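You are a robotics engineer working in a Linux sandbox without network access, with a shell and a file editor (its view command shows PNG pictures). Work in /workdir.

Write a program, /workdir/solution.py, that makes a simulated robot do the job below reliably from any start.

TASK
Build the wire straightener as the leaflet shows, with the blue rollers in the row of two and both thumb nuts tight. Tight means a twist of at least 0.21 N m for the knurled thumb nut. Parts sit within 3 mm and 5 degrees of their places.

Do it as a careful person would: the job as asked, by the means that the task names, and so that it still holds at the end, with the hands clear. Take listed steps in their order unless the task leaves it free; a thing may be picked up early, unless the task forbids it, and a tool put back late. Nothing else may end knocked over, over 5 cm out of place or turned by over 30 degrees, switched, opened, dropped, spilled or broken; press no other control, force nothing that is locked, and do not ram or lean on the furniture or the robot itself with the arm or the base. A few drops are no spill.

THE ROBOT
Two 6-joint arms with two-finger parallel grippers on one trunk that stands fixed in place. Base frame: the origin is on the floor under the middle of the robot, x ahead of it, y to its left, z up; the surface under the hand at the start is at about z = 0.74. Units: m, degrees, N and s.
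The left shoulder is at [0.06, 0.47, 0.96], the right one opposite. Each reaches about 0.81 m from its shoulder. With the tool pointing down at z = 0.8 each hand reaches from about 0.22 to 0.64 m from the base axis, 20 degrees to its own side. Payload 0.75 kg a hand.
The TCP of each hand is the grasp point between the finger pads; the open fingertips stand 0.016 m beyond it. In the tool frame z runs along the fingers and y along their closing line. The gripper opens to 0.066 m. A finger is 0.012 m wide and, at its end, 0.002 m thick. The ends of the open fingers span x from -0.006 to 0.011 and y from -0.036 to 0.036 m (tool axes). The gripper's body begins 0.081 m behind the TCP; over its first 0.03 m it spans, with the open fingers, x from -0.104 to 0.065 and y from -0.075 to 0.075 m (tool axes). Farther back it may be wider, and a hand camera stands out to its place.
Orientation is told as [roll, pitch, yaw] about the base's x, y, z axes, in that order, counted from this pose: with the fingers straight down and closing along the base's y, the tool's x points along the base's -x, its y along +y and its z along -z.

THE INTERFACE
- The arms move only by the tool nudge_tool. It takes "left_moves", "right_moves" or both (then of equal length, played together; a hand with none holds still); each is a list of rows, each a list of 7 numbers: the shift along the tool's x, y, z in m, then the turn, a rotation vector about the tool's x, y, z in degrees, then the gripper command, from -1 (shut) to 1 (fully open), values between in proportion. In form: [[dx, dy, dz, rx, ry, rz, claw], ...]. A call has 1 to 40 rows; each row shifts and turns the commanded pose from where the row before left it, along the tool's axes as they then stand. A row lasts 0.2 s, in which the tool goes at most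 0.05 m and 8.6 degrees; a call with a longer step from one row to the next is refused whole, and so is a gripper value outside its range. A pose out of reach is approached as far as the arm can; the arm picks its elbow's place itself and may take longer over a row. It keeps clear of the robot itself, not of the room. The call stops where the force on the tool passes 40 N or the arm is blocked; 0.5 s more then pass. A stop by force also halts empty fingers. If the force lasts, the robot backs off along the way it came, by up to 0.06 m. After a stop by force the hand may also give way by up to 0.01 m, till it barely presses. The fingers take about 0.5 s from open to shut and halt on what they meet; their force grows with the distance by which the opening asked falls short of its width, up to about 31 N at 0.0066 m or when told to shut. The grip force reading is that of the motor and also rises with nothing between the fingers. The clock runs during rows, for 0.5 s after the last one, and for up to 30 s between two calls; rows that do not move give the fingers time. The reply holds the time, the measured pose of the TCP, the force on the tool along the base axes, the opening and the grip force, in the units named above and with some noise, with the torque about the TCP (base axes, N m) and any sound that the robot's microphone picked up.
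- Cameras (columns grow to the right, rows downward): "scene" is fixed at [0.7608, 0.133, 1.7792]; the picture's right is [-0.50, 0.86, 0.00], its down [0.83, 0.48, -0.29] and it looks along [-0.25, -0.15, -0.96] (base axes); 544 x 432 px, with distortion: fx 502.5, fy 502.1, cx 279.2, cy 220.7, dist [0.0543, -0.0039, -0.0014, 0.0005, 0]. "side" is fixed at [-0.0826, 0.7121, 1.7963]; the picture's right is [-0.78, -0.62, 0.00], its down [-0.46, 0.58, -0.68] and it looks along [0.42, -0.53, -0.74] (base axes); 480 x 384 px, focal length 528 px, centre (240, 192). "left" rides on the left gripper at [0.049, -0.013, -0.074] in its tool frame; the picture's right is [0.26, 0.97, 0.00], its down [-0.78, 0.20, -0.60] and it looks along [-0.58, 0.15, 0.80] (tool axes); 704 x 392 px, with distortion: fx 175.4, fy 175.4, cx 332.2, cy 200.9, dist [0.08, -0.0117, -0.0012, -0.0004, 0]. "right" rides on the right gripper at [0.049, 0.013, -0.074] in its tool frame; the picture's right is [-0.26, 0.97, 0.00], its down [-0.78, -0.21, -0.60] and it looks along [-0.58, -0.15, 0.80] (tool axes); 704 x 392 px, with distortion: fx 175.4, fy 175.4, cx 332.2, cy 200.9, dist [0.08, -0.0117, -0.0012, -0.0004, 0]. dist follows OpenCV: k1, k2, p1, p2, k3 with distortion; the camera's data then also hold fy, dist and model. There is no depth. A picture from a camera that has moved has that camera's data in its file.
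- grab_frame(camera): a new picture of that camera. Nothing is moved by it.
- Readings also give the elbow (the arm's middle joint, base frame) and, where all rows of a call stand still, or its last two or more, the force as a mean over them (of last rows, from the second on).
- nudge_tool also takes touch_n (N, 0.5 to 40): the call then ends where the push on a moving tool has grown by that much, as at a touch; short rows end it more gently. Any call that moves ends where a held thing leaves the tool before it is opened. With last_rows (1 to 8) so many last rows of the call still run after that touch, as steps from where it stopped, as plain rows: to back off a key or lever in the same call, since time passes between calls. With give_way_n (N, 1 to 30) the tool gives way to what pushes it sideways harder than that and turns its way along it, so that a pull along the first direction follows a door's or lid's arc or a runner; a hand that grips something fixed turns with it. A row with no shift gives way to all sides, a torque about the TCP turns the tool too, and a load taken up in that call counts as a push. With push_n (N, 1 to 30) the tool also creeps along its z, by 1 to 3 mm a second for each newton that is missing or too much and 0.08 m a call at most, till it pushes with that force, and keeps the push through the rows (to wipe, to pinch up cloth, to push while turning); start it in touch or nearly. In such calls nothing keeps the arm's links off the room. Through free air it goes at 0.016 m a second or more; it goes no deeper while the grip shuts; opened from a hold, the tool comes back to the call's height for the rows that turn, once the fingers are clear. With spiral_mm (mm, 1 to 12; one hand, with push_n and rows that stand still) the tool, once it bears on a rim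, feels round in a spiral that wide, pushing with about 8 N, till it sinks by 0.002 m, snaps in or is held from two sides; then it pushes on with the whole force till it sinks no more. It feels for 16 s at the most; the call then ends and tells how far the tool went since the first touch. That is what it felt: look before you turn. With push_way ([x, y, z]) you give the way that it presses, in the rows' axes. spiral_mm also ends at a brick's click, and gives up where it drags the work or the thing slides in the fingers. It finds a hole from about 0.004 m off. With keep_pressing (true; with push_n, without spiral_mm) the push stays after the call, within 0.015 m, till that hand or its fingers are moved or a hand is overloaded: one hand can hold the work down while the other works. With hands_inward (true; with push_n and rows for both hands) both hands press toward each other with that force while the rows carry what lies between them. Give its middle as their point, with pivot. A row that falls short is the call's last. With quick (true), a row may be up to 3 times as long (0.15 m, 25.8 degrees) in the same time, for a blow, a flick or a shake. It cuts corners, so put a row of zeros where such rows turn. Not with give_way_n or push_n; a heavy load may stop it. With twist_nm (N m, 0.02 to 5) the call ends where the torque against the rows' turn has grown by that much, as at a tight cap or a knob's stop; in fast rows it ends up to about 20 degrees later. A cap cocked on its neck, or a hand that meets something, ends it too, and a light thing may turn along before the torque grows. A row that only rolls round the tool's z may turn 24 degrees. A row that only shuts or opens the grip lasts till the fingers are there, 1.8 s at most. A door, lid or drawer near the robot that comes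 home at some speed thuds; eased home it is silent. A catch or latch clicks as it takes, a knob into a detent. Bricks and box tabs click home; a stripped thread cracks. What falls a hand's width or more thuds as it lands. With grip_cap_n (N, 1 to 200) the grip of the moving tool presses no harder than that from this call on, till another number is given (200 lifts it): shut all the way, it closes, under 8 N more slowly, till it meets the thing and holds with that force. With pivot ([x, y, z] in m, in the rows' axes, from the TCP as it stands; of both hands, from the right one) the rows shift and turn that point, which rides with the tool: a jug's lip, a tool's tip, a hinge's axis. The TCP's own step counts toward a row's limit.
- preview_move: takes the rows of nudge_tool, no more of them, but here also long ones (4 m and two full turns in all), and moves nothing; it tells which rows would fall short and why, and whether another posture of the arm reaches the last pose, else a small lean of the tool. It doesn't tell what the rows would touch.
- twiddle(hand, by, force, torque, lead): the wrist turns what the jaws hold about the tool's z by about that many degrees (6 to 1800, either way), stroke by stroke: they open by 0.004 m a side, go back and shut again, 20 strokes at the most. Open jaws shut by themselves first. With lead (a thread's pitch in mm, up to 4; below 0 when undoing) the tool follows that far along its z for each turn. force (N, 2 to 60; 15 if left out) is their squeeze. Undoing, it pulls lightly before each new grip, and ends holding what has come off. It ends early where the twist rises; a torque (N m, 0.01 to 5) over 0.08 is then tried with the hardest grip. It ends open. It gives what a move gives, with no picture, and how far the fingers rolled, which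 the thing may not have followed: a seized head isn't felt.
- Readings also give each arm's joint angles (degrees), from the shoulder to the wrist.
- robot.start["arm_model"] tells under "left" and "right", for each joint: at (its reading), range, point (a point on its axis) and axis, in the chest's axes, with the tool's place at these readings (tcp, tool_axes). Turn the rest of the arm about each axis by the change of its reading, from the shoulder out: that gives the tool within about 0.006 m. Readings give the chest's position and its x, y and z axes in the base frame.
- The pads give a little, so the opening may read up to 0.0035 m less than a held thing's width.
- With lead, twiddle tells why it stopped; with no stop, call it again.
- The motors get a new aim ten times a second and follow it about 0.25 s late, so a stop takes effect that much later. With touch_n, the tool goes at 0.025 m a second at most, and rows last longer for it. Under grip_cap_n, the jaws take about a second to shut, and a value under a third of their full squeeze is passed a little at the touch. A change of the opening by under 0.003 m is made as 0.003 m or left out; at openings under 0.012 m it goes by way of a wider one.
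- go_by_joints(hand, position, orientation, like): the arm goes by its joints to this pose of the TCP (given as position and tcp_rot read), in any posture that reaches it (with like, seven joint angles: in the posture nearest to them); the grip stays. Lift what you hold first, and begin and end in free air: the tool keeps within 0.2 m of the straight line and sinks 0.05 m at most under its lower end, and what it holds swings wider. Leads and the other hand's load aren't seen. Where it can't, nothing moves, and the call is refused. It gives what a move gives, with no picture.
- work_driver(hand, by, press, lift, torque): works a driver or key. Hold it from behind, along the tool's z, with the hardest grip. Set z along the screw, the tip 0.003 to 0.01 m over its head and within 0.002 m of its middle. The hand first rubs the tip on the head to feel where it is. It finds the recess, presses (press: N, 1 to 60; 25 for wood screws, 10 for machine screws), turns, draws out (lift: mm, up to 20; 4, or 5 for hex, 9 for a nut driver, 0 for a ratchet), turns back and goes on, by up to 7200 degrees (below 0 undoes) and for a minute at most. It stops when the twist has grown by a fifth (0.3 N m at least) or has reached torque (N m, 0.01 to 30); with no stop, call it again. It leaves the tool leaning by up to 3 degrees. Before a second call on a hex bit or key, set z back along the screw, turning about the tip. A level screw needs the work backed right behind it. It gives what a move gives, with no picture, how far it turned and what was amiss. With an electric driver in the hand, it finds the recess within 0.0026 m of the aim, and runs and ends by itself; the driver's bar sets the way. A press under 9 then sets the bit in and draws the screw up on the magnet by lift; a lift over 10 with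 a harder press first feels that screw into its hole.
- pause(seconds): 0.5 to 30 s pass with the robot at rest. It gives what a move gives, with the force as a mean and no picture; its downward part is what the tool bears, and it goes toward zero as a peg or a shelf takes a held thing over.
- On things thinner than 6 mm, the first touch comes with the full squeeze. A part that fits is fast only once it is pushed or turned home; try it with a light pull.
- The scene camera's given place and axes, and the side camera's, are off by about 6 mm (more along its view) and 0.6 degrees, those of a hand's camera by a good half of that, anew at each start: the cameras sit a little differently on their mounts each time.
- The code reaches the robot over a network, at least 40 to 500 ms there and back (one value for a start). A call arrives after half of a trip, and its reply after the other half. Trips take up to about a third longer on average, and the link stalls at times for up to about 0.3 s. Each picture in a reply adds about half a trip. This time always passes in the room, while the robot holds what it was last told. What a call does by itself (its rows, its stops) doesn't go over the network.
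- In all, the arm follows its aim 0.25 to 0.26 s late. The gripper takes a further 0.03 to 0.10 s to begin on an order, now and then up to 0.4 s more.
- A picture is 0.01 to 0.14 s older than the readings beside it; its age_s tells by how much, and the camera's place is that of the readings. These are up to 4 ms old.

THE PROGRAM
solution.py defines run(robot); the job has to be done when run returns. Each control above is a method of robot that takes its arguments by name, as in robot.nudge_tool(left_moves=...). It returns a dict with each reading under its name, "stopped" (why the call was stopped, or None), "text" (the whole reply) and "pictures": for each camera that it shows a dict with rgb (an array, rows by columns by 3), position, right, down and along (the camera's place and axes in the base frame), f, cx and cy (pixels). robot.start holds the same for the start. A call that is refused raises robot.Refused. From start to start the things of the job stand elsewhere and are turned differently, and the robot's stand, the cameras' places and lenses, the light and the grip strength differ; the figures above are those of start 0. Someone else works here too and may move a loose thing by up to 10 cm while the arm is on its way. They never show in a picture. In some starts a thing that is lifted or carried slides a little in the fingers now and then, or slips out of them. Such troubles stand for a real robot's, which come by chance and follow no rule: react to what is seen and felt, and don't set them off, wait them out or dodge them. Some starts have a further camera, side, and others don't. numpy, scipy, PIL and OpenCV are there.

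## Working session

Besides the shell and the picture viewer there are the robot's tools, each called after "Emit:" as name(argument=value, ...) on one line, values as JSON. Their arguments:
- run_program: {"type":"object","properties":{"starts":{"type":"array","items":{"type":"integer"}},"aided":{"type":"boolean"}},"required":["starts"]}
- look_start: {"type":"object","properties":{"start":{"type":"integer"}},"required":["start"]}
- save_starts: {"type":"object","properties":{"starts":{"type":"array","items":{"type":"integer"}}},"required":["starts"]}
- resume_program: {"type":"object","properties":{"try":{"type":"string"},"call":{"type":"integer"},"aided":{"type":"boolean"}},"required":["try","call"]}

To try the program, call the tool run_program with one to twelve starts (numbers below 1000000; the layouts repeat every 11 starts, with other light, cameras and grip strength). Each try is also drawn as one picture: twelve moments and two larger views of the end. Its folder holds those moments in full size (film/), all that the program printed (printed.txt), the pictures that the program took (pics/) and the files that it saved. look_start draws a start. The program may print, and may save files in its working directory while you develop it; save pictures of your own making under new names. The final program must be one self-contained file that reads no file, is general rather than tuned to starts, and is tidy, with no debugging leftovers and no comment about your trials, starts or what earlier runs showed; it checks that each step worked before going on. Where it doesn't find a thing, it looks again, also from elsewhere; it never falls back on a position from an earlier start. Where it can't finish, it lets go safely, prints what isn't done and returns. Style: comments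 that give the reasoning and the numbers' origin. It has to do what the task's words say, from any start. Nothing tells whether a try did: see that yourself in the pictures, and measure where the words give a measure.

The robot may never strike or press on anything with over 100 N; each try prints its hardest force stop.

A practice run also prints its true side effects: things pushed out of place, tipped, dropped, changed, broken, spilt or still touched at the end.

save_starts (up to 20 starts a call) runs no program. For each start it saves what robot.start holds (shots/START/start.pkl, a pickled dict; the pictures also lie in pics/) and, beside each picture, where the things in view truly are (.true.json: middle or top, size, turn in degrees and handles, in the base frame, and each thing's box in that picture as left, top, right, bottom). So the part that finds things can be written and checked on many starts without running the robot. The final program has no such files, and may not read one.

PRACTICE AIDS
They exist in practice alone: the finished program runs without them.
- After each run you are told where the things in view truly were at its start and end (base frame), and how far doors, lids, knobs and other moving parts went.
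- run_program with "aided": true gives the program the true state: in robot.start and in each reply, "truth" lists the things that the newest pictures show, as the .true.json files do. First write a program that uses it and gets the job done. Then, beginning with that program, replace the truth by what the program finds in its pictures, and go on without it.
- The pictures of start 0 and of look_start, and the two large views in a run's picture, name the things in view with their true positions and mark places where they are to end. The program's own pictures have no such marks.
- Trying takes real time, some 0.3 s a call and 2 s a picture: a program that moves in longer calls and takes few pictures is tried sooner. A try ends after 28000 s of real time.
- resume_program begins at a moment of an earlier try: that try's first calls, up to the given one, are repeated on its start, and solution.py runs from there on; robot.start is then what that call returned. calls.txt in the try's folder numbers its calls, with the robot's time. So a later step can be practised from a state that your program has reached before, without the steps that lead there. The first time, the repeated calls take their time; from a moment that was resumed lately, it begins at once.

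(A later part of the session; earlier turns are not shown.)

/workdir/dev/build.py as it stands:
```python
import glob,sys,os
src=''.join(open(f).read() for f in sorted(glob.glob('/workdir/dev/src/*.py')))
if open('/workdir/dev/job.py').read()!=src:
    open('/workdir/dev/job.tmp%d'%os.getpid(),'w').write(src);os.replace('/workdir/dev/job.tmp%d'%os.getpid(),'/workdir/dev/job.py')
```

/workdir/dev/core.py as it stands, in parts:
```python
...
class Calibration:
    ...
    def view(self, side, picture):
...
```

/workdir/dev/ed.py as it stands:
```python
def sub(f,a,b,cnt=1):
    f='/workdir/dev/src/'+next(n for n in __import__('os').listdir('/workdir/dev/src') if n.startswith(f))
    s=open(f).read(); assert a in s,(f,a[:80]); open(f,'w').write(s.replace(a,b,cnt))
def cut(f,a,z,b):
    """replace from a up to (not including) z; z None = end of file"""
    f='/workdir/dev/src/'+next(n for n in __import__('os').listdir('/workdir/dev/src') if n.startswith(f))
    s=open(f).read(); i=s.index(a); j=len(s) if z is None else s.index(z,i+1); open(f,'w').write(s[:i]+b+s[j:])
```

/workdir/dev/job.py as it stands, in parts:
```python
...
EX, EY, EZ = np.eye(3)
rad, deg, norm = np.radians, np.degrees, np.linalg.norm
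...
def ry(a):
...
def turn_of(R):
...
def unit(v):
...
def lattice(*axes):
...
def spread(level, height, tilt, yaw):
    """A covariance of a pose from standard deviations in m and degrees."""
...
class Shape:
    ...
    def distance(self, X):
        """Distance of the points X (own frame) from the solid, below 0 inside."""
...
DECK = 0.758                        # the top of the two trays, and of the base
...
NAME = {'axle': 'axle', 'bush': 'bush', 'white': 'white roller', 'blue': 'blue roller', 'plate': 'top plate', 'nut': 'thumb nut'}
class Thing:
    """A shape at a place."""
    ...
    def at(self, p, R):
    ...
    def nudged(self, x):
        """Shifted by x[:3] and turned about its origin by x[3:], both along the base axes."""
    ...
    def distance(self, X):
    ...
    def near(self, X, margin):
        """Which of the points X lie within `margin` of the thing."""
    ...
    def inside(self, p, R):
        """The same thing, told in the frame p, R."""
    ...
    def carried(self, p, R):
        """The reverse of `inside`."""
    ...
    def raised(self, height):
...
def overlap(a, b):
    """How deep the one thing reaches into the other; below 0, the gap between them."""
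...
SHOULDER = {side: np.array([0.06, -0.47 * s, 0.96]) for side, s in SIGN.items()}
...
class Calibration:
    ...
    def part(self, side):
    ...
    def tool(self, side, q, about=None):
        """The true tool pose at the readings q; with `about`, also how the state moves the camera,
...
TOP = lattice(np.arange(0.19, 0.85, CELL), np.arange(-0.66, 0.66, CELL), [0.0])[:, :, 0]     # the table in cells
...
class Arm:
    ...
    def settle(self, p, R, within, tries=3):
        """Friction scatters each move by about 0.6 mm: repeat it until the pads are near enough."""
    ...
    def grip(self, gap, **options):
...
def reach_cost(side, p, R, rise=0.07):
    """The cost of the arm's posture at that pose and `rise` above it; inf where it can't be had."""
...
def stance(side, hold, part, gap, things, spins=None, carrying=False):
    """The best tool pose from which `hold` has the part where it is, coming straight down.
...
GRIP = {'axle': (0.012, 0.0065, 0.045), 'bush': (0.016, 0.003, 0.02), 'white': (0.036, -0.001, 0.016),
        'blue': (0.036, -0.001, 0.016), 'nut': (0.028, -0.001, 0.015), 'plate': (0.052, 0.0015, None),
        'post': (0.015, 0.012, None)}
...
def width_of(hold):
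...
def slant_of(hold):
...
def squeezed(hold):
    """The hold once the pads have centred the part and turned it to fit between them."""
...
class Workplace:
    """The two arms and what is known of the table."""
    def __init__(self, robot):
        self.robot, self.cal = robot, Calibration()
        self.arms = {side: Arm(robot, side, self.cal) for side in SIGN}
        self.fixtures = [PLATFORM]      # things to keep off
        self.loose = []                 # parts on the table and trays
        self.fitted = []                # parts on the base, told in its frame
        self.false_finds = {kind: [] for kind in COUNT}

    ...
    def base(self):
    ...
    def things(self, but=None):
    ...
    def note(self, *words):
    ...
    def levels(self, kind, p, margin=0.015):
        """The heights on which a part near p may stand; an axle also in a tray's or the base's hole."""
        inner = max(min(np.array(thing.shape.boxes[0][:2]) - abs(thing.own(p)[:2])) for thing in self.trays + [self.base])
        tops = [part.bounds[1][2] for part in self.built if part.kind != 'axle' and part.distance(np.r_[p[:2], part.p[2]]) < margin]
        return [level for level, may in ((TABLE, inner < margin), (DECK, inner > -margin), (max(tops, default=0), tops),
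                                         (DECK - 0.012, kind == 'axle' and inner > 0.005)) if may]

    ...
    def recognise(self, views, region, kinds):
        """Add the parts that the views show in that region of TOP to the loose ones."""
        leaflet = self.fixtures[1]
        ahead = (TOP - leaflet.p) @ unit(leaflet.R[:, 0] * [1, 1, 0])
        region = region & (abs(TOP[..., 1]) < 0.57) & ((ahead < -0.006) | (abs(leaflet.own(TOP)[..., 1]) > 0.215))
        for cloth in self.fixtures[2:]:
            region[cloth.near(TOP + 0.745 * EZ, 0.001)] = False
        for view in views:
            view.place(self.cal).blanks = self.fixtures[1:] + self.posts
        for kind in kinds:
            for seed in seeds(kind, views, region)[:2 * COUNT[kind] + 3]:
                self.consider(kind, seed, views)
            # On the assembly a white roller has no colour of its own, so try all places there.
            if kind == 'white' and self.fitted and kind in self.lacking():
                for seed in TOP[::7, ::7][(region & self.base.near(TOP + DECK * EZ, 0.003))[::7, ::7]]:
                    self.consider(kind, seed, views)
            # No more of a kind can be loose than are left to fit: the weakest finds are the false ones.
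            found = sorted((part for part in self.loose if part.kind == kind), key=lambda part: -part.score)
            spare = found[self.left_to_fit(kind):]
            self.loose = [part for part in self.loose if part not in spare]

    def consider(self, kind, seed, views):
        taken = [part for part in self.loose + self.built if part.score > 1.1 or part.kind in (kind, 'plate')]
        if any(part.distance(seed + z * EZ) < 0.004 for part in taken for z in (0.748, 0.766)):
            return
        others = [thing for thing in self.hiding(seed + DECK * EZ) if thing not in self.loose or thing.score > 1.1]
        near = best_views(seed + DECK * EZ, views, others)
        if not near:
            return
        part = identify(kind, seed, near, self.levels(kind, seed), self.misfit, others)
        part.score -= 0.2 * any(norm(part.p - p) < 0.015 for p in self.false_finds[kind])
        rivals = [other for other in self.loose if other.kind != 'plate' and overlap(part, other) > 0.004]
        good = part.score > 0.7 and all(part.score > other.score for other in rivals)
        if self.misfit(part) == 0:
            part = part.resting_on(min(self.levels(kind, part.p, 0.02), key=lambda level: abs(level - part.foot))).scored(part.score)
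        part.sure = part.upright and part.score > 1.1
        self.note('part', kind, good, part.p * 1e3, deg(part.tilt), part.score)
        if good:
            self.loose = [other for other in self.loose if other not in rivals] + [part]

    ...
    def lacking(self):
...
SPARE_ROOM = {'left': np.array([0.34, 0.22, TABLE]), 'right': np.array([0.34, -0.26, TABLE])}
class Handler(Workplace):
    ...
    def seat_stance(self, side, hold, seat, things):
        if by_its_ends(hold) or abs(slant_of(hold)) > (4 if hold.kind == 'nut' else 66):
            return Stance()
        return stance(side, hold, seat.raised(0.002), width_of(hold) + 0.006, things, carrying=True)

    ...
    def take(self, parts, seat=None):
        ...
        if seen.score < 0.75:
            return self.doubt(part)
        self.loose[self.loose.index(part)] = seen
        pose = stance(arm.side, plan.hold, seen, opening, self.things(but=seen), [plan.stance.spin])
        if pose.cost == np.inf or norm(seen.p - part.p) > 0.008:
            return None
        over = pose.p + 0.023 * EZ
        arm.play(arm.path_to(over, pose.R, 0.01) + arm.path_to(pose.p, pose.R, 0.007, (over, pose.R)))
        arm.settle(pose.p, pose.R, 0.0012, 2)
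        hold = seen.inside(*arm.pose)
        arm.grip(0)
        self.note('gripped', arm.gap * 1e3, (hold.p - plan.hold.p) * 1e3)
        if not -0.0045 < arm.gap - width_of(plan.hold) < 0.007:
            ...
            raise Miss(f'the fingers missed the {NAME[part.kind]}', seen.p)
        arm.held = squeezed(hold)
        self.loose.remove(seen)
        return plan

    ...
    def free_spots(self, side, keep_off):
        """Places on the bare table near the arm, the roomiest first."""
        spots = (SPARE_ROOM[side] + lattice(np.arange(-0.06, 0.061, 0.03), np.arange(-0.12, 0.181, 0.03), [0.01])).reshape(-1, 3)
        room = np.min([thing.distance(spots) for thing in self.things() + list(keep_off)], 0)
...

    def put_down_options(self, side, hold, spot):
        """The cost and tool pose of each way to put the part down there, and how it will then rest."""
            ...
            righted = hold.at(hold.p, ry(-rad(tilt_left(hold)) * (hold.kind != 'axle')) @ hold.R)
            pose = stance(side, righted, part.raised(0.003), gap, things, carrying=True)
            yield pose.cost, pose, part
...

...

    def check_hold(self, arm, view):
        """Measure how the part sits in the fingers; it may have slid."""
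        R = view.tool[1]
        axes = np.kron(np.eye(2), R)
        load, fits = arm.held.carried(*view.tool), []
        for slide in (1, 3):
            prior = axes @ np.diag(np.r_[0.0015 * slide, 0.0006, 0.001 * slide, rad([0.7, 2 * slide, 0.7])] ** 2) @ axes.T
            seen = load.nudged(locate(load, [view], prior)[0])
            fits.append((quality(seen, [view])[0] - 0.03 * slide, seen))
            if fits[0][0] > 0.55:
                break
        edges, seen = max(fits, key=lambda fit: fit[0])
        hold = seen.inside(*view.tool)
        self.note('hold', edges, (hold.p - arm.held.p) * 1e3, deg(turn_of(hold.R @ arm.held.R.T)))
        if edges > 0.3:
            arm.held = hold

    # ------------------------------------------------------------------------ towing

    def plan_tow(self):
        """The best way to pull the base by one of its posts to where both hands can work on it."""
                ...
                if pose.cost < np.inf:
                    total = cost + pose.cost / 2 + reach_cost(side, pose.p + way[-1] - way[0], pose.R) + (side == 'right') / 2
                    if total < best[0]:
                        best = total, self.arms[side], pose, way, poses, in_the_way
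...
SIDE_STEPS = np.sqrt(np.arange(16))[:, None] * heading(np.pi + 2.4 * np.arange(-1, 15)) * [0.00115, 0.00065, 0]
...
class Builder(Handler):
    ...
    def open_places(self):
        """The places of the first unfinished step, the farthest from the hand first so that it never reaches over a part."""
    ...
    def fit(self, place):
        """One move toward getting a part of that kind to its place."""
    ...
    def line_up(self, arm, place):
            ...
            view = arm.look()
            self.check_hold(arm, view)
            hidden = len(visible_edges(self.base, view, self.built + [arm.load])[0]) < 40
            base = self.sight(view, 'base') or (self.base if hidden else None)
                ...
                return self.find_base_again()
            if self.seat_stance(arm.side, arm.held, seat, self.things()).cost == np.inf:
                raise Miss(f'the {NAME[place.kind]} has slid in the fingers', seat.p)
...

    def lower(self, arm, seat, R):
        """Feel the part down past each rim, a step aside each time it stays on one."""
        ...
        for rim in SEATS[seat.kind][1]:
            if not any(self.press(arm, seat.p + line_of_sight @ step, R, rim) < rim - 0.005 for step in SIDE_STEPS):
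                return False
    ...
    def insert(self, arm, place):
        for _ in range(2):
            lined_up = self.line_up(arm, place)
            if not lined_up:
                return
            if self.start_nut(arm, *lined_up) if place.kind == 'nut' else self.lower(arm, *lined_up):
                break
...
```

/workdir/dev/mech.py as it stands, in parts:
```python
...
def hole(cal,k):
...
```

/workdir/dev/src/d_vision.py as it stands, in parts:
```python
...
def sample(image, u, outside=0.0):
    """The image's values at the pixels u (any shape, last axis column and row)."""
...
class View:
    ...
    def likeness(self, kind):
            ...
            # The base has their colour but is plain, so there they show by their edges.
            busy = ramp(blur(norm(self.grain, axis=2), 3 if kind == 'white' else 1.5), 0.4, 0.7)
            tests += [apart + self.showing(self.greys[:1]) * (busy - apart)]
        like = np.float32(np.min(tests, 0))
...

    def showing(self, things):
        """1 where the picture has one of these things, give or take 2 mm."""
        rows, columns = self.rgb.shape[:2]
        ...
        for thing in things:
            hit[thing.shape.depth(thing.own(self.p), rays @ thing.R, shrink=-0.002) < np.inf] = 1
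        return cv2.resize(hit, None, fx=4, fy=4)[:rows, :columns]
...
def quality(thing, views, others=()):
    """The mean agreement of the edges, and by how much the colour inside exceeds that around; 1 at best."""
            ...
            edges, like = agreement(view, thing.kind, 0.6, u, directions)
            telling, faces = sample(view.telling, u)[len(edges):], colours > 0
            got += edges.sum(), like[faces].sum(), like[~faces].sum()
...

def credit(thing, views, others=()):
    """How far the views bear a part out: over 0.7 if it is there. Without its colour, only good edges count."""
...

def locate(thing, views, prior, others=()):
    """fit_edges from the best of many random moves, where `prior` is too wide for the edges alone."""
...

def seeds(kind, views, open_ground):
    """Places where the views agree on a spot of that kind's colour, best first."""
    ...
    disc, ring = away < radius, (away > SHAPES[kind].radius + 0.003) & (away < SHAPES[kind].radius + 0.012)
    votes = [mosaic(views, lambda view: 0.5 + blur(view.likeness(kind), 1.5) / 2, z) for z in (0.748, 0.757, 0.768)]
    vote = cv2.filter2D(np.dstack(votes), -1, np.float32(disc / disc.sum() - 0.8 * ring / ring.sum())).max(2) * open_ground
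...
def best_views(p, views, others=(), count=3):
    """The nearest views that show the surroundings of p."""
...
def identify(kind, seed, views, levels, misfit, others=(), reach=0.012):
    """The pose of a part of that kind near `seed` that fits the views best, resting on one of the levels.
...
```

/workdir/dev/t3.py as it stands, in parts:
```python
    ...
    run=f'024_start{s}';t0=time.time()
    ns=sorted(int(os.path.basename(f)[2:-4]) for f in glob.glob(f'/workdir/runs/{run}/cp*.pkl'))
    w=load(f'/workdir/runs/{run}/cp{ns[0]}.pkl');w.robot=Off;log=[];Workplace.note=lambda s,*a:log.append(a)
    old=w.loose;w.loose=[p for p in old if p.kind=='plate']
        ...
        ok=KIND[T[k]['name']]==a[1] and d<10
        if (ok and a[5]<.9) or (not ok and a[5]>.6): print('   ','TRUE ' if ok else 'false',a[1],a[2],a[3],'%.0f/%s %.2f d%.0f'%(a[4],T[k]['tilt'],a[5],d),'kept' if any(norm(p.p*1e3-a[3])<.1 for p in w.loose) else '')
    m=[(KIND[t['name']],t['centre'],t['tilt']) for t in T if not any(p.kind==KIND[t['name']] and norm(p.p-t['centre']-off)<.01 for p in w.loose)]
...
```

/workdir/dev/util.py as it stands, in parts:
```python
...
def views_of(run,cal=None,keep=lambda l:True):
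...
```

```bash
cd /workdir/dev; python3 - <<'E'
from ed import *
cut('d_',"def credit(thing","def locate(thing",'''def credit(part, views, others=()):
    """How far the views bear a part out: over 0.7 if it is there."""
    edges, colour = quality(part, views, others)
    if part.kind == 'white' and part.p[2] > DECK and any(other.kind == 'bush' and other.distance(part.p) < 0.025 for other in others):
        return max(edges + colour, 1.35 * edges)        # on the assembly it has no colour of its own
    return edges + colour if colour > 0.15 else 0


''')
sub('d_',"""            tests += [apart + self.showing(self.greys[:1]) * (busy - apart)]""","""            tests += [apart + self.showing(self.greys[:1], -0.002) * (busy - apart) * (kind == 'axle')]""")
sub('d_',"3 if kind == 'white' else 1.5","1.5")
sub('d_','''    def showing(self, things):
        """1 where the picture has one of these things, give or take 2 mm."""''','''    def showing(self, things, margin=0.002):
        """1 where the picture has one of these things, grown by the margin."""''')
sub('d_',"shrink=-0.002) < np.inf] = 1","shrink=-margin) < np.inf] = 1")
sub('d_',"telling, faces = sample(view.telling, u)[len(edges):], colours > 0","telling, faces = sample(view.telling + 0.4 * (view.free - view.telling), u)[len(edges):], colours > 0")
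cut('g_',"""            for seed in seeds(kind, views, region)""","""            # No more of a kind""",'''            # The base has the colour of axles and white rollers: there, try all places if one is lacking.
            on_base = region & self.base.near(TOP + DECK * EZ, 0.003) & (kind in ('axle', 'white'))
            for seed in seeds(kind, views, region & ~on_base)[:2 * COUNT[kind] + 3]:
                self.consider(kind, seed, views)
            for seed in TOP[::7, ::7][on_base[::7, ::7]] if kind in self.lacking() and self.fetched[kind] else ():
                self.consider(kind, seed, views)
''')
sub('g_',"""        self.false_finds = {""","""        self.fetched = dict.fromkeys(NAME, False)       # the kinds that have been in the fingers
        self.false_finds = {""")
sub('h_',"""        arm.held = squeezed(hold)
""","""        arm.held, self.fetched[part.kind] = squeezed(hold), True
""")
sub('g_','''an axle also in a tray's or the base's hole."""''','''an axle also in a tray's hole."""''')
sub('g_',"""(DECK - 0.012, kind == 'axle' and inner > 0.005))""","""(DECK - 0.012, kind == 'axle' and inner > 0.005 and not self.base.near(np.r_[p[:2], DECK][None], 0.003)[0]))""")
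s=open('t3.py').read()
s=s.replace("w.robot=Off;","w.robot=Off;w.fetched=dict.fromkeys(NAME,False);").replace("if (ok and a[5]<.9) or (not ok and a[5]>.6): print","if (ok and a[5]<.85) or (not ok and a[5]>.7): print")
open('t3.py','w').write(s)
E
(python3 t3.py 33 34 35 36 37 >/tmp/a.txt 2>&1 & python3 t3.py 38 39 40 42 43 >/tmp/b.txt 2>&1; wait); cat /tmp/a.txt /tmp/b.txt | cut -c1-100 | head -60
```

```text
start 33 46s nuts [1.13, 1.28]
    false bush True [ 707.2 -199.9  754.3] 53/0 0.78 d175 
start 34 43s nuts [1.47, 1.24]
    TRUE  axle False [387.3 128.1 747.9] 98/99 0.00 d9 
    false bush True [ 477.3 -361.2  767.6] 0/0 0.90 d61 
    false bush True [722.8 -60.3 757. ] 52/39 0.71 d228 
    missed [('axle', [0.395, 0.118, 0.748], 99)]
start 35 42s nuts [1.27, 1.17]
    false bush True [ 458.4 -262.3  767.6] 0/0 0.71 d63 
    false bush True [ 600.6 -481.   749.5] 99/0 0.80 d227 
    false axle True [643.   18.3 764. ] 16/100 0.72 d169 
start 36 40s nuts [1.15, 1.15]
    false blue True [702.7 -33.1 761.8] 41/99 0.70 d153 
    TRUE  axle True [595.2  71.2 743.6] 99/99 0.81 d6 kept
    false bush True [715.7  11.7 754.3] 47/0 0.77 d127 
start 37 43s nuts [1.12, 1.17]
    TRUE  axle True [654.5 186.6 749.6] 94/75 0.76 d3 kept
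    false bush True [ 489.8 -386.6  771.5] 28/0 0.83 d67 
    false bush True [ 719.8 -185.5  754.3] 49/0 0.80 d187 
start 38 46s nuts [1.28, 1.17]
    TRUE  axle True [441.  223.2 748.5] 101/99 0.82 d2 kept
start 39 50s nuts [1.37, 1.28]
    false bush True [ 464.4 -261.   771.3] 26/0 0.84 d69 
    false bush True [ 476.3 -315.   771.6] 29/40 0.71 d66 
    false bush True [ 326.4 -583.3  749.2] 122/40 0.72 d246 
start 40 41s nuts [1.18, 1.37]
    false bush True [ 478.1 -363.8  767.6] 0/0 0.87 d57 
start 42 46s nuts [1.39, 1.15]
    false bush True [727.6 350.7 754.2] 54/0 0.78 d113 
start 43 45s nuts [1.4, 1.41]
    false bush True [648.4   0.2 753.9] 29/0 0.91 d139 
    false blue True [ 717.3 -194.9  758.2] 46/0 0.74 d206 
    false bush True [ 477.3 -361.2  767.6] 0/0 0.84 d76 
    false bush True [705.5  20.6 754.3] 47/0 0.79 d171 
    false white True [ 717.3 -194.9  758.2] 46/0 0.74 d206 
```

```bash
cd /workdir/dev; python3 - <<'E'
from ed import *
cut('h_',"    def check_hold(","    # ------------------------------------------------------------------------ towing",'''    def check_hold(self, arm, view):
        """Measure how the part sits in the fingers, as it may have slid or swung. Tells whether that is clear."""
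        axes = np.kron(np.eye(2), view.tool[1])
        load, fits = arm.held.carried(*view.tool), []
        for slide, doubt in ((0, 1), (0, 3), (0.006, 2.5), (0.012, 2.5), (0.018, 2.5)):
            prior = axes @ np.diag(np.r_[0.0015 * doubt, 0.0006, 0.001 * doubt, rad([0.7, 2 * doubt, 0.7])] ** 2) @ axes.T
            seen = load.raised(-slide)
            seen = seen.nudged(locate(seen, [view], prior)[0])
            fits.append((quality(seen, [view])[0] - 0.03 * doubt - 2 * slide, seen))
            if fits[0][0] > 0.55:
                break
        edges, seen = max(fits, key=lambda fit: fit[0])
        hold = seen.inside(*view.tool)
        self.note('hold', edges, (hold.p - arm.held.p) * 1e3, deg(turn_of(hold.R @ arm.held.R.T)))
        if edges > 0.27:
            arm.held = hold
        return edges > 0.27

''')
E
cat > h3.py <<'E'
from util import *
log=[];Workplace.note=lambda s,*a:log.append(a)
rng=np.random.default_rng(1)
class A: pass
out=[]
for s in sys.argv[1:]:
    run=f'024_start{s}';w=load(f'/workdir/runs/{run}/end.pkl');w.robot=Off
    for v in views_of(run,keep=lambda l:l['held'] is not None):
        h=Thing(*v.logged['held']);a=A();a.held=h;t0=time.time()
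        w.check_hold(a,v);true=a.held;e0=log[-1][1];d0=norm(log[-1][2]);t1=time.time()-t0
        if d0>3.5 or e0<.35: print(s,v.n,h.kind,'slant %.0f'%slant_of(h),'%.2f'%e0,log[-1][2],log[-1][3])
        # synthetic slide
        if rng.random()<.5:
            up=v.tool[1].T@EZ*[1,0,1];sl=rng.uniform(.004,.014);up=ry(rad(rng.normal(0,20)))@unit(up)
            a.held=true.at(true.p+sl*up,ry(rad(rng.normal(0,4)))@true.R);w.check_hold(a,v)
            d=norm(a.held.p-true.p)*1e3;out.append(d<2)
            if d>2: print('   synth',s,v.n,h.kind,'slant %.0f sl %.0f e0 %.2f e %.2f d %.1f'%(slant_of(h),sl*1e3,e0,log[-1][1],d))
print(sum(out),len(out))
E
(python3 h3.py 33 34 35 36 37 >/tmp/a.txt 2>&1 & python3 h3.py 38 39 40 42 43 >/tmp/b.txt 2>&1; wait); cat /tmp/a.txt /tmp/b.txt | cut -c1-100 | head -60
```

```text
   synth 33 261 bush slant 24 sl 8 e0 0.73 e 0.74 d 5.6
33 351 white slant 12 0.58 [-1.  -0.7  3.5] [-0.3 -1.5  0.1]
   synth 33 386 white slant 12 sl 6 e0 0.65 e 0.60 d 2.1
   synth 33 505 nut slant 0 sl 9 e0 0.74 e 0.73 d 3.8
34 245 axle slant 36 0.40 [ 7.   0.3 10. ] [ 0.   1.5 -0. ]
34 323 axle slant 36 0.34 [8.9 0.4 6.1] [-0.6  6.4  0.5]
   synth 34 401 axle slant -47 sl 12 e0 0.62 e 0.53 d 4.5
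   synth 34 1072 bush slant 24 sl 7 e0 0.73 e 0.72 d 2.7
   synth 34 1164 bush slant -20 sl 6 e0 0.77 e 0.70 d 6.1
   synth 34 1368 white slant 1 sl 11 e0 0.61 e 0.59 d 13.6
   synth 35 85 blue slant 0 sl 11 e0 0.76 e 0.56 d 5.8
   synth 35 271 axle slant 24 sl 9 e0 0.40 e 0.39 d 8.4
   synth 35 356 bush slant 24 sl 8 e0 0.79 e 0.77 d 3.5
   synth 35 386 bush slant -60 sl 10 e0 0.85 e 0.61 d 9.1
   synth 35 399 bush slant -36 sl 8 e0 0.59 e 0.59 d 5.0
   synth 35 433 bush slant 75 sl 7 e0 0.55 e 0.55 d 3.5
   synth 36 226 axle slant 24 sl 9 e0 0.46 e 0.39 d 2.5
36 300 axle slant -47 0.47 [-13.6  -0.2  10.5] [ 0.  11.7  0. ]
   synth 36 323 bush slant 24 sl 7 e0 0.74 e 0.67 d 6.1
   synth 36 350 bush slant -47 sl 6 e0 0.64 e 0.67 d 3.1
36 403 bush slant -36 0.52 [-3.1  2.1  7.1] [-0.   8.9 -0. ]
36 469 white slant -0 0.72 [-0.5  0.2  4.3] [ 0.1  0.6 -0. ]
   synth 37 223 axle slant 12 sl 9 e0 0.58 e 0.52 d 8.1
19 36
38 130 axle slant 36 0.49 [4.3 0.2 1.9] [-0.2  0.8  0.1]
38 215 axle slant -125 0.35 [-2.6  1.5 -1. ] [-0.3  0.3  0.5]
38 227 axle slant -47 0.46 [-7.   0.6  6.5] [0.2 1.1 0.2]
   synth 38 315 axle slant 90 sl 8 e0 0.41 e 0.36 d 4.8
   synth 38 560 white slant -0 sl 9 e0 0.63 e 0.57 d 5.1
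   synth 39 202 axle slant 35 sl 7 e0 0.53 e 0.49 d 4.2
   synth 39 258 axle slant 24 sl 6 e0 0.45 e 0.46 d 2.6
   synth 39 305 bush slant -36 sl 9 e0 0.50 e 0.46 d 8.1
39 307 bush slant -31 0.56 [-3.7  1.5  7.8] [-0.   3.4 -0. ]
39 392 bush slant 63 0.59 [3.8 0.2 0.9] [ 0.3  3.  -0.7]
   synth 39 392 bush slant 63 sl 12 e0 0.59 e 0.52 d 5.4
   synth 39 395 bush slant 66 sl 12 e0 0.55 e 0.49 d 2.6
   synth 39 718 nut slant -0 sl 7 e0 0.65 e 0.65 d 3.6
   synth 40 211 axle slant 24 sl 8 e0 0.49 e 0.43 d 2.2
   synth 40 302 axle slant 90 sl 8 e0 0.44 e 0.40 d 3.8
   synth 40 313 axle slant 63 sl 7 e0 0.54 e 0.54 d 2.3
40 461 white slant 0 0.63 [-0.2 -0.4  5.4] [-0.2  1.8  0. ]
   synth 42 254 axle slant 115 sl 8 e0 0.46 e 0.44 d 3.3
   synth 42 517 nut slant -0 sl 9 e0 0.72 e 0.70 d 2.4
   synth 43 315 bush slant 24 sl 6 e0 0.76 e 0.76 d 4.1
   synth 43 343 bush slant 75 sl 14 e0 0.58 e 0.50 d 4.9
43 430 white slant 55 0.60 [ 1.4  0.1 -3.9] [ 0.1 -0.2 -0.2]
30 45
```

```bash
cd /workdir/dev; python3 - <<'E'
from ed import *
cut('h_',"    def check_hold(","        hold = seen.inside(*view.tool)",'''    def check_hold(self, arm, view):
        """Measure how the part sits in the fingers, as it may have swung or slid down. Tells whether that is clear."""
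        axes = np.kron(np.eye(2), view.tool[1])
        usual = axes @ np.diag(np.r_[0.0015, 0.0006, 0.001, rad([0.7, 2, 0.7])] ** 2) @ axes.T
        slid = usual + spread(0, 0.003, 0, 0)
        load, fits = arm.held.carried(*view.tool), []
        # One picture hardly tells nearer from smaller, so a rarer cause has to fit better by a margin.
        for slide, prior, margin in [(0, usual, 0), (0, 9 * usual, 0.08)] + [(z, slid, 0.06) for z in (0.005, 0.01, 0.015)]:
            seen = load.raised(-slide)
            x = locate(seen, [view], prior)[0]
            edges = quality(seen.nudged(x), [view])[0]
            fits.append((edges - margin - 0.008 * min(x @ np.linalg.solve(prior, x), 15), edges, seen.nudged(x)))
            if fits[0][0] > 0.65:
                break
        _, edges, seen = max(fits, key=lambda fit: fit[0])
''')
sub('h_',"edges > 0.27","edges > 0.33",2)
s=open('h3.py').read()
s=s.replace("up=ry(rad(rng.normal(0,20)))@unit(up)","up=ry(rad(rng.normal(0,7)))@unit(up)").replace("ry(rad(rng.normal(0,4)))","ry(rad(rng.normal(0,2)))")
s=s.replace("d=norm(a.held.p-true.p)*1e3;out.append(d<2)","dd=v.tool[1]@(a.held.p-true.p)*1e3;d=norm(dd*[1,1,.5]);out.append(d<2.5)").replace("if d>2:","if d>2.5:").replace("d %.1f'","d %.1f z %.1f'").replace("log[-1][1],d))","log[-1][1],norm(dd[:2]),dd[2]))").replace("e0<.35","e0<.4")
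open('h3.py','w').write(s)
E
(python3 h3.py 33 34 35 36 37 >/tmp/a.txt 2>&1 & python3 h3.py 38 39 40 42 43 >/tmp/b.txt 2>&1; wait); cat /tmp/a.txt /tmp/b.txt | cut -c1-100 | head -60
```

```text
   synth 33 261 bush slant 24 sl 8 e0 0.76 e 0.78 d 3.4 z 3.5
33 351 white slant 12 0.60 [-1.3 -0.8  4. ] [-0.5 -2.1  0.1]
34 245 axle slant 36 0.48 [7.1 0.3 9.9] [ 0.   0.8 -0. ]
34 323 axle slant 36 0.40 [8.4 0.8 9.2] [-0.6  4.4  0.5]
   synth 34 1164 bush slant -20 sl 6 e0 0.80 e 0.75 d 0.6 z 5.4
35 253 axle slant 24 0.38 [-0.5  0.5 -0.7] [-0.1  0.8  0.1]
   synth 35 356 bush slant 24 sl 8 e0 0.82 e 0.80 d 2.4 z 2.4
   synth 35 399 bush slant -36 sl 8 e0 0.62 e 0.49 d 0.6 z 8.1
36 300 axle slant -47 0.51 [-3.3  0.3  3.1] [-0.1  1.  -0.1]
   synth 36 350 bush slant -47 sl 6 e0 0.67 e 0.69 d 1.3 z 4.4
36 469 white slant -0 0.75 [-0.8  0.2  5. ] [-0.   0.4  0. ]
31 36
38 130 axle slant 36 0.53 [3.7 0.7 5. ] [ 0.   1.4 -0. ]
38 215 axle slant -125 0.42 [-5.  -0.3  0. ] [-0.1 -6.4  0.1]
   synth 38 215 axle slant -125 sl 9 e0 0.42 e 0.39 d 0.7 z 10.0
38 227 axle slant -47 0.55 [-6.8  0.5  5.7] [0.2 0.6 0.2]
39 392 bush slant 63 0.62 [3.8 0.2 0.9] [ 0.3  3.  -0.7]
   synth 39 392 bush slant 63 sl 12 e0 0.62 e 0.61 d 3.8 z 2.8
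   synth 40 238 axle slant -47 sl 10 e0 0.46 e 0.48 d 1.8 z 6.3
40 461 white slant 0 0.65 [-0.5 -0.5  6. ] [-0.2  1.4  0. ]
40 483 white slant 0 0.68 [-1.3 -0.4  3.4] [ 0.1  0.9 -0. ]
40 500 blue slant 12 0.68 [-1.3 -0.5  3.8] [-0.4 -0.8  0.1]
   synth 43 315 bush slant 24 sl 6 e0 0.79 e 0.79 d 2.4 z 2.6
43 430 white slant 55 0.65 [ 1.7  2.1 -4.4] [ 0.  -0.1 -0.1]
41 45
```

```bash
cd /workdir; grep ' tow \|towing\|!!\| base 0' runs/024_start34/notes.txt | awk '$1<225 || ($1=="!!" && $2<225)' | cut -c1-140 | head -44; grep ' tow \|towing\|!!' runs/024_start36/notes.txt | cut -c1-140 | head -16; for s in 33 34 35 36 37 38 39 40 42 43; do grep ' peck ' runs/024_start$s/notes.txt | awk '{gsub(/[][]/," "); if ($10<$4-5) {printf "%d ",n+1; n=0} else n++}'; echo; done
```

```text
76 t106 tow 3.64 left [469.9 -33.3 758. ] [ 285. -155.  758.] [ 367.5 -109.9  758. ] 29 [0.6 0.5 0.1] []
81 t145 towing [10.9  8.2  0.4] [ 0.7  0.  -0.1  0.2  0.2  0.2] 14.60
82 t147 towing [21.9 16.5  0.5] [ 2.1  0.2 -0.4  0.5  0.7  0.2] 14.60
83 t148 towing [33.3 24.   0.5] [ 4.1  0.1 -0.2  1.   0.6  0. ] 14.60
   !! 84 stopped in row 4 (left hand): the arm was blocked; the commanded pose is now the measured one stops so far: 1 | stopped in row 4 (l
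88 t157 base 0.86 [541.   3. 758.] 20
109 t198 tow 3.64 left [462.2 -35.3 758. ] [ 285. -155.  758.] [ 367.2 -109.4  758. ] 29 [0.6 0.5 0.1] []
115 t213 towing [10.4  8.4 -0.6] [ 0.7  0.  -0.1  0.1  0.1  0.3] 14.60
116 t214 towing [21.  15.9 -0.5] [ 2.   0.  -0.3  0.5  0.4  0.1] 14.60
117 t216 towing [28.8 21.3 -0.6] [ 3.9 -0.1  0.1  0.8 -0.1  0. ] 14.60
   !! 118 stopped in row 4 (left hand): the arm was blocked; the commanded pose is now the measured one stops so far: 2 | stopped in row 4 (
122 t225 base 0.85 [529.  -3. 758.] 20
143 t265 tow 3.63 left [451.9 -41.5 758. ] [ 285. -155.  758.] [ 367. -109.  758.] 29 [0.6 0.5 0.1] []
149 t280 towing [10.1  7.8 -1.1] [ 0.6 -0.1  0.   0.2  0.   0. ] 14.60
150 t282 towing [20.5 14.8 -1.2] [ 1.9 -0.1  0.   0.6  0.1  0.1] 14.60
151 t283 towing [30.7 21.8 -1.1] [ 3.9 -0.2 -0.1  0.9  0.4  0.1] 14.60
   !! 152 stopped in row 4 (left hand): the arm was blocked; the commanded pose is now the measured one stops so far: 3 | stopped in row 4 (
156 t292 base 0.85 [514.  -9. 758.] 24
177 t333 tow 3.57 right [438.4 -49.5 758. ] [ 285. -170.  758.] [ 364.5 -119.9  758. ] 32 [0.4 0.6 0.1] []
182 t341 towing [5.9 1.9 1.7] [ 0.2 -0.1  0.3 -0.1  0.5  0.2] 14.60
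183 t342 towing [ 6.5 -2.5  2.2] [0.6 0.1 0.3 0.1 0.8 0.1] 14.60
184 t344 towing [ 8.1 -3.6  2.4] [1.  0.1 0.6 0.3 0.8 0. ] 14.60
185 t345 towing [ 7.9 -3.9  2.9] [ 1.5  0.2  0.7  0.5  0.9 -0.1] 14.60
186 t347 towing [ 6.7 -2.8  3.1] [ 2.   0.4  0.7  0.6  1.1 -0. ] 14.60
187 t348 towing [ 5.1 -1.5  3. ] [ 2.3  0.6  0.8  0.6  1.2 -0. ] 14.60
188 t350 towing [4.1 0.3 3.3] [2.5 0.7 0.9 0.7 1.3 0. ] 14.60
189 t351 towing [3.  1.6 3.3] [ 2.5  0.9  1.1  0.9  1.3 -0.1] 14.60
190 t352 towing [0.5 2.1 3.3] [ 2.4  1.1  1.2  1.   1.4 -0.2] 14.60
191 t354 towing [1.1 3.2 3.4] [ 2.3  1.2  1.4  1.   1.3 -0.1] 14.60
192 t355 towing [-1.2  3.3  3. ] [ 2.1  1.4  1.5  0.9  1.3 -0. ] 14.60
193 t357 towing [4.3 6.4 1.9] [2.1 1.2 2.2 0.7 1.4 0.1] 14.60
194 t358 towing [-3.2  0.1  1.4] [1.9 1.4 2.  0.7 1.3 0.2] 14.60
195 t360 towing [ 0.7  3.  -0.3] [1.9 1.3 2.2 0.4 1.5 0.5] 14.60
196 t361 towing [-2.4 -1.5 -0.3] [1.9 1.4 2.  0.2 1.4 0.9] 14.60
197 t362 towing [ 1.6  0.7 -1.5] [1.9 1.2 2.2 0.4 1.5 0.8] 14.60
198 t364 towing [-0.6 -1.1 -1.7] [1.9 1.  2.1 0.6 1.5 0.6] 14.60
202 t371 base 0.82 [ 355. -111.  758.] 32
   !! 1115 stopped in row 10 (left hand): the held thing left the tool; the commanded pose is now the measured one stops so far: 3 | stopped
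76 t102 tow 3.99 left [463.4 -34.  758. ] [ 285. -140.  758.] [ 375.7 -115.4  758. ] -165 [0.4 0.8 0.1] []
81 t140 towing [10.8  7.2 -2.6] [ 0.6 -0.2 -0.1  0.2  0.6 -0.1] 14.80
82 t142 towing [20.  16.  -2.4] [ 1.9 -0.2 -0.2  0.4  0.9 -0.1] 14.80
83 t143 towing [19.3 16.  -1.5] [ 3.2 -0.3 -0.2  0.8  0.6 -0.3] 14.80
84 t144 towing [14.3 10.9 -0.4] [ 4.1 -0.3 -0.2  1.   0.5 -0.1] 14.80
85 t146 towing [6.9 5.4 0.4] [ 4.6 -0.3 -0.1  1.1  0.2 -0.3] 14.70
86 t147 towing [10.7  7.8  0.7] [ 5.3 -0.2 -0.2  1.1  0.2 -0.2] 14.70
87 t149 towing [3.  1.9 2.2] [ 5.5 -0.  -0.3  1.1  0.1 -0. ] 14.80
88 t150 towing [7.5 2.5 2.2] [ 5.9 -0.1  0.2  1.3 -0.2 -0.2] 14.70
89 t151 towing [6.4 2.5 2.3] [ 6.2  0.   0.   1.6  0.  -0.6] 14.80
   !! 90 stopped in row 4 (left hand): the arm was blocked; the commanded pose is now the measured one stops so far: 1 | stopped in row 4 (l
115 t201 tow 2.53 right [549.8 -72.6 758. ] [285.  25. 758.] [302.3 -67.4 758. ] -79 [0.1 0.3 0.1] []
121 t215 towing [ 11.2 -19.9  -1.3] [ 1.1  0.  -0.1  0.3 -0.6 -0.1] 14.60
122 t217 towing [ 20.5 -15.8  -1.9] [ 2.4 -0.5  0.8  0.8 -0.5 -0.2] 14.70
123 t218 towing [ 15.9 -10.9  -0.9] [ 3.3 -0.9  1.2  1.1 -0.1 -0.3] 14.80
124 t219 towing [-6.6  8.1  1.4] [ 2.8 -0.9  1.4  1.  -0.  -0.3] 14.60
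2 1 1 1 1 1 1 1 1 1 1 1 1 1 1 1 1 1 1 1 1 1 2 1 1 1 3 
1 18 1 1 2 1 2 1 1 1 1 1 2 1 1 1 1 1 1 7 17 17 1 1 1 1 1 1 1 2 
1 1 1 1 1 1 1 1 1 1 2 1 1 1 1 1 1 1 1 1 1 1 1 1 1 
1 1 1 1 1 1 1 1 3 1 1 1 1 1 1 1 1 1 1 1 1 1 1 1 1 1 1 2 
1 1 1 1 
2 2 1 1 1 1 1 1 2 1 1 1 2 1 1 1 1 1 4 1 1 1 1 1 1 1 1 
4 1 1 2 1 1 1 1 1 1 1 1 1 1 1 1 1 1 1 1 1 1 1 1 1 1 1 2 
1 1 2 1 1 1 1 1 1 1 1 1 1 1 1 1 1 1 1 1 1 1 1 1 3 1 4 
1 1 1 1 1 1 1 1 1 1 1 1 1 1 1 1 1 1 1 1 1 1 1 1 1 1 1 2 
2 1 2 1 1 1 1 1 2 1 1 1 1 1 2 1 1 1 1 1 7 1 1 1 1 1 1 
```

```bash
cd /workdir/dev; python3 - <<'E'
from ed import *
cut('h_',"        if edges > 0.33:\n            arm.held = hold","    # ------------------------------------------------------------------------ towing",'''        if edges < 0.33:
            return False
        shift, arm.held = norm(hold.p - arm.held.p), hold
        # How far it has slid doesn't show from within 25 degrees of straight above.
        return shift < 0.005 or unit(view.p - seen.p)[2] < 0.9

''')
sub('h_',"""            self.check_hold(arm, view)
            hidden""","""            clear = self.check_hold(arm, view)
            hidden""")
sub('h_',"""            if self.seat_stance(arm.side, arm.held, seat, self.things()).cost == np.inf:""","""            if not clear or self.seat_stance(arm.side, arm.held, seat, self.things()).cost == np.inf:""")
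sub('h_',"arm.settle(pose.p, pose.R, 0.0012, 2)","arm.settle(pose.p, pose.R, 0.0012, 4)")
sub('h_',"""        return stance(side, hold, seat.raised(0.002), width_of(hold) + 0.006, things, carrying=True)""",
"""        # Should the fingertips come down on the rollers first, the plate drops the last bit by itself.
        return stance(side, hold, seat.raised(0.005 if hold.kind == 'plate' else 0.002), width_of(hold) + 0.006, things, carrying=True)""")
sub('h_',"""            pose = stance(side, righted, part.raised(0.003), gap, things, carrying=True)""","""            pose = stance(side, righted, part.raised(0.009 if hold.kind == 'plate' else 0.003), gap, things, carrying=True)""")
sub('h_',"""        spots = (SPARE_ROOM[side] + lattice(np.arange(-0.06, 0.061, 0.03), np.arange(-0.12, 0.181, 0.03), [0.01])).reshape(-1, 3)""",
"""        spots = SPARE_ROOM[side] + lattice(np.arange(-0.06, 0.061, 0.03), np.arange(-0.18, 0.181, 0.03), [0.01]).reshape(-1, 3)""")
sub('h_',"    def lower(self, arm, seat, R):","    def lower(self, arm, seat, R, tries):")
sub('h_',"for step in SIDE_STEPS):","for step in SIDE_STEPS[:tries]):")
sub('h_',"""        for _ in range(2):
            lined_up""","""        for tries in (8, 16):
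            lined_up""")
sub('h_',"else self.lower(arm, *lined_up):","else self.lower(arm, *lined_up, tries):")
sub('h_',"""        arm.grip(0)
        if abs(arm.gap - GRIP['nut'][0])""","""        arm.grip(0, grip_cap_n=28)      # with a harder grip the whole base would turn before the pads slip
        if abs(arm.gap - GRIP['nut'][0])""")
sub('h_',"""                    total = cost + pose.cost / 2 + reach_cost(side, pose.p + way[-1] - way[0], pose.R) + (side == 'right') / 2
""","""                    # The shoulder stalls where the pull has a lever of about 0.6 m round it.
                    lever = abs(np.cross(way[1:] - SHOULDER[side], unit(np.diff(way, axis=0)))[:, 2]).max()
                    total = cost + pose.cost / 2 + reach_cost(side, pose.p + way[-1] - way[0], pose.R) + (max(lever - 0.4, 0) / 0.12) ** 2
""")
sub('d_',"def seeds(kind, views, open_ground):","def seeds(kind, views, open_ground, heights):")
sub('d_',"for z in (0.748, 0.757, 0.768)]","for z in heights]")
sub('g_',"seeds(kind, views, region & ~on_base)","seeds(kind, views, region & ~on_base, heights)")
sub('g_',"""        for kind in kinds:
            # The base has""","""        heights = [0.748, 0.757, 0.768] + [0.792] * bool(self.fitted)       # on the table, leaning, on a tray, on the assembly
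        for kind in kinds:
            # The base has""")
sub('g_',"""        near = best_views(seed + DECK * EZ, views, others)
        if not near:
            return
        part = identify(kind, seed, near, self.levels(kind, seed), self.misfit, others)""","""        levels = self.levels(kind, seed)
        near = best_views(seed + max(DECK, *levels) * EZ, views, others)
        if not near:
            return
        part = identify(kind, seed, near, levels, self.misfit, others)""")
E
cat > t2.py <<'E'
from util import *
log=[];Workplace.note=lambda s,*a:log.append(a)
for s in (33,34,35,36,37,38,39,40,42,43):
    run=f'024_start{s}'
    ns=sorted(int(os.path.basename(f)[2:-4]) for f in glob.glob(f'/workdir/runs/{run}/cp*.pkl'))
    w=load(f'/workdir/runs/{run}/cp{ns[0]}.pkl');w.robot=Off
    arm,pose,way,poses,itw=w.plan_tow();a=log[-1]
    lever=abs(np.cross(way[1:]-SHOULDER[arm.side],unit(np.diff(way,axis=0)))[:,2]).max()
    old=[l for l in open(f'/workdir/runs/{run}/notes.txt') if ' tow ' in l]
    print(s,'%.1f'%a[1],a[2],a[3][:2],a[4][:2],'%.0f'%a[6],a[7],a[8],'lever %.2f'%lever,'| old',len(old),old[0].split(' tow ')[1][:52])
w=load('/workdir/runs/024_start35/cp607.pkl');w.robot=Off;a=w.arms['right']
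print(w.seat_stance('right',a.held,w.open_places()[0].carried(w.base.p,w.base.R),w.things()).cost)
n=0
for spot in w.free_spots('right',()):
    cost,pose,part=min(w.put_down_options('right',a.held,spot),key=lambda o:o[0])
    n+=cost<np.inf and all(max(overlap(part,t),overlap(t,part))<-.005 for t in w.things())
print(n)
run='024_start34'
w=load(f'/workdir/runs/{run}/cp484.pkl');w.robot=Off;w.loose=[p for p in w.loose if p.kind!='axle'];w.fetched=dict.fromkeys(NAME,True)
for lo,hi in ((344,360),(500,526),(526,551)):
    log.clear();t0=time.time();V=views_of(run,w.cal,keep=lambda l:lo<l['n']<hi);w.loose=[p for p in w.loose if p.kind!='axle']
    w.recognise(V,norm(TOP[...,:2]-[.38,-.1],axis=2)<.13,['axle'])
    print(time.time()-t0,[(a[3],'%.0f %.2f'%a[4:6]) for a in log if a[5]>.55])
E
python3 t2.py
```

```text
33 3.7 right [532.7 -98.6] [ 285. -185.] -129 [0.3 0.7 0.1] [] lever 0.38 | old 1 3.40 left [479.2  81.6 758. ] [285.  10. 758.] [371.
34 3.4 right [469.9 -33.3] [ 285. -170.] 31 [0.4 0.6 0.1] [] lever 0.11 | old 4 3.64 left [469.9 -33.3 758. ] [ 285. -155.  758.] [ 
35 7.7 right [455.5  -8.6] [ 285. -185.] 45 [0.3 0.7 0.1] ['blue'] lever 0.48 | old 4 6.87 left [455.5  -8.6 758. ] [ 285. -155.  758.] [3
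36 3.9 right [463.4 -34. ] [ 285. -155.] -159 [0.4 0.7 0.1] [] lever 0.33 | old 3 3.99 left [463.4 -34.  758. ] [ 285. -140.  758.] [ 
37 11.0 left [398.2 101.8] [ 285. -125.] -142 [1.4 0.1 0.1] ['white'] lever 0.47 | old 3 6.73 left [579.7  52.6 758. ] [ 285. -155.  758.] [3
38 3.1 right [ 474.1 -113.7] [ 285. -170.] -154 [0.2 0.7 0.1] [] lever 0.38 | old 1 3.61 right [ 474.1 -113.7  758. ] [ 285. -170.  758.
39 4.3 right [509.3 -39.3] [ 285. -185.] 53 [0.3 0.7 0.1] [] lever 0.46 | old 2 4.59 right [509.3 -39.3 758. ] [ 285. -185.  758.] [
40 3.6 right [ 551. -166.] [ 285. -170.] -148 [0.4 0.6 0.1] [] lever 0.45 | old 2 3.04 left [556.   21.9 758. ] [285.  -5. 758.] [369.
42 5.0 right [464.1 -19.4] [ 285. -185.] 53 [0.3 0.7 0.1] ['blue'] lever 0.41 | old 3 5.46 right [464.1 -19.4 758. ] [ 285. -185.  758.] [
43 3.7 right [456.6  -1.2] [ 285. -170.] 34 [0.4 0.6 0.1] [] lever 0.27 | old 1 3.53 left [456.6  -1.2 758. ] [ 285. -155.  758.] [ 
1.0817132934420217
18
23.790566205978394 [(array([373.2, -80.3, 769.7]), '72 0.68'), (array([ 347.7, -144.9,  779.3]), '1 1.27'), (array([ 346.5, -141.8,  778.9]), '0 0.86'), (array([ 347.8, -144.8,  778.8]), '0 1.02'), (array([ 346.5, -141.9,  778.7]), '0 0.87'), (array([371.2, -80.8, 766.3]), '100 0.65'), (array([ 385.9, -102.6,  766.3]), '94 0.66'), (array([379.8, -92.2, 769.3]), '112 0.94'), (array([373.8, -84.2, 773.5]), '126 0.72'), (array([ 388.7, -105.9,  766.9]), '103 0.71')]
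7.698984861373901 [(array([ 303.6, -121.6,  779.9]), '0 0.87'), (array([369.6, -76.4, 766. ]), '99 0.59')]
28.158883571624756 [(array([370.3, -79.8, 766.6]), '102 0.62'), (array([ 283.6, -185.3,  780. ]), '0 0.62'), (array([ 283.9, -181.4,  780. ]), '1 0.66'), (array([ 307.6, -130.8,  780.1]), '0 0.67'), (array([ 304.4, -126.4,  778.4]), '29 0.69'), (array([ 314.4, -127.2,  754.4]), '120 0.56'), (array([ 345.3, -144. ,  778.3]), '27 0.74'), (array([ 344.6, -141.6,  779.4]), '0 1.09'), (array([345.1, -90. , 769.3]), '112 0.57'), (array([365.4, -84.2, 767. ]), '104 0.59'), (array([376.5, -87.4, 766. ]), '99 0.81'), (array([413.8, -63. , 748. ]), '99 0.67')]
```

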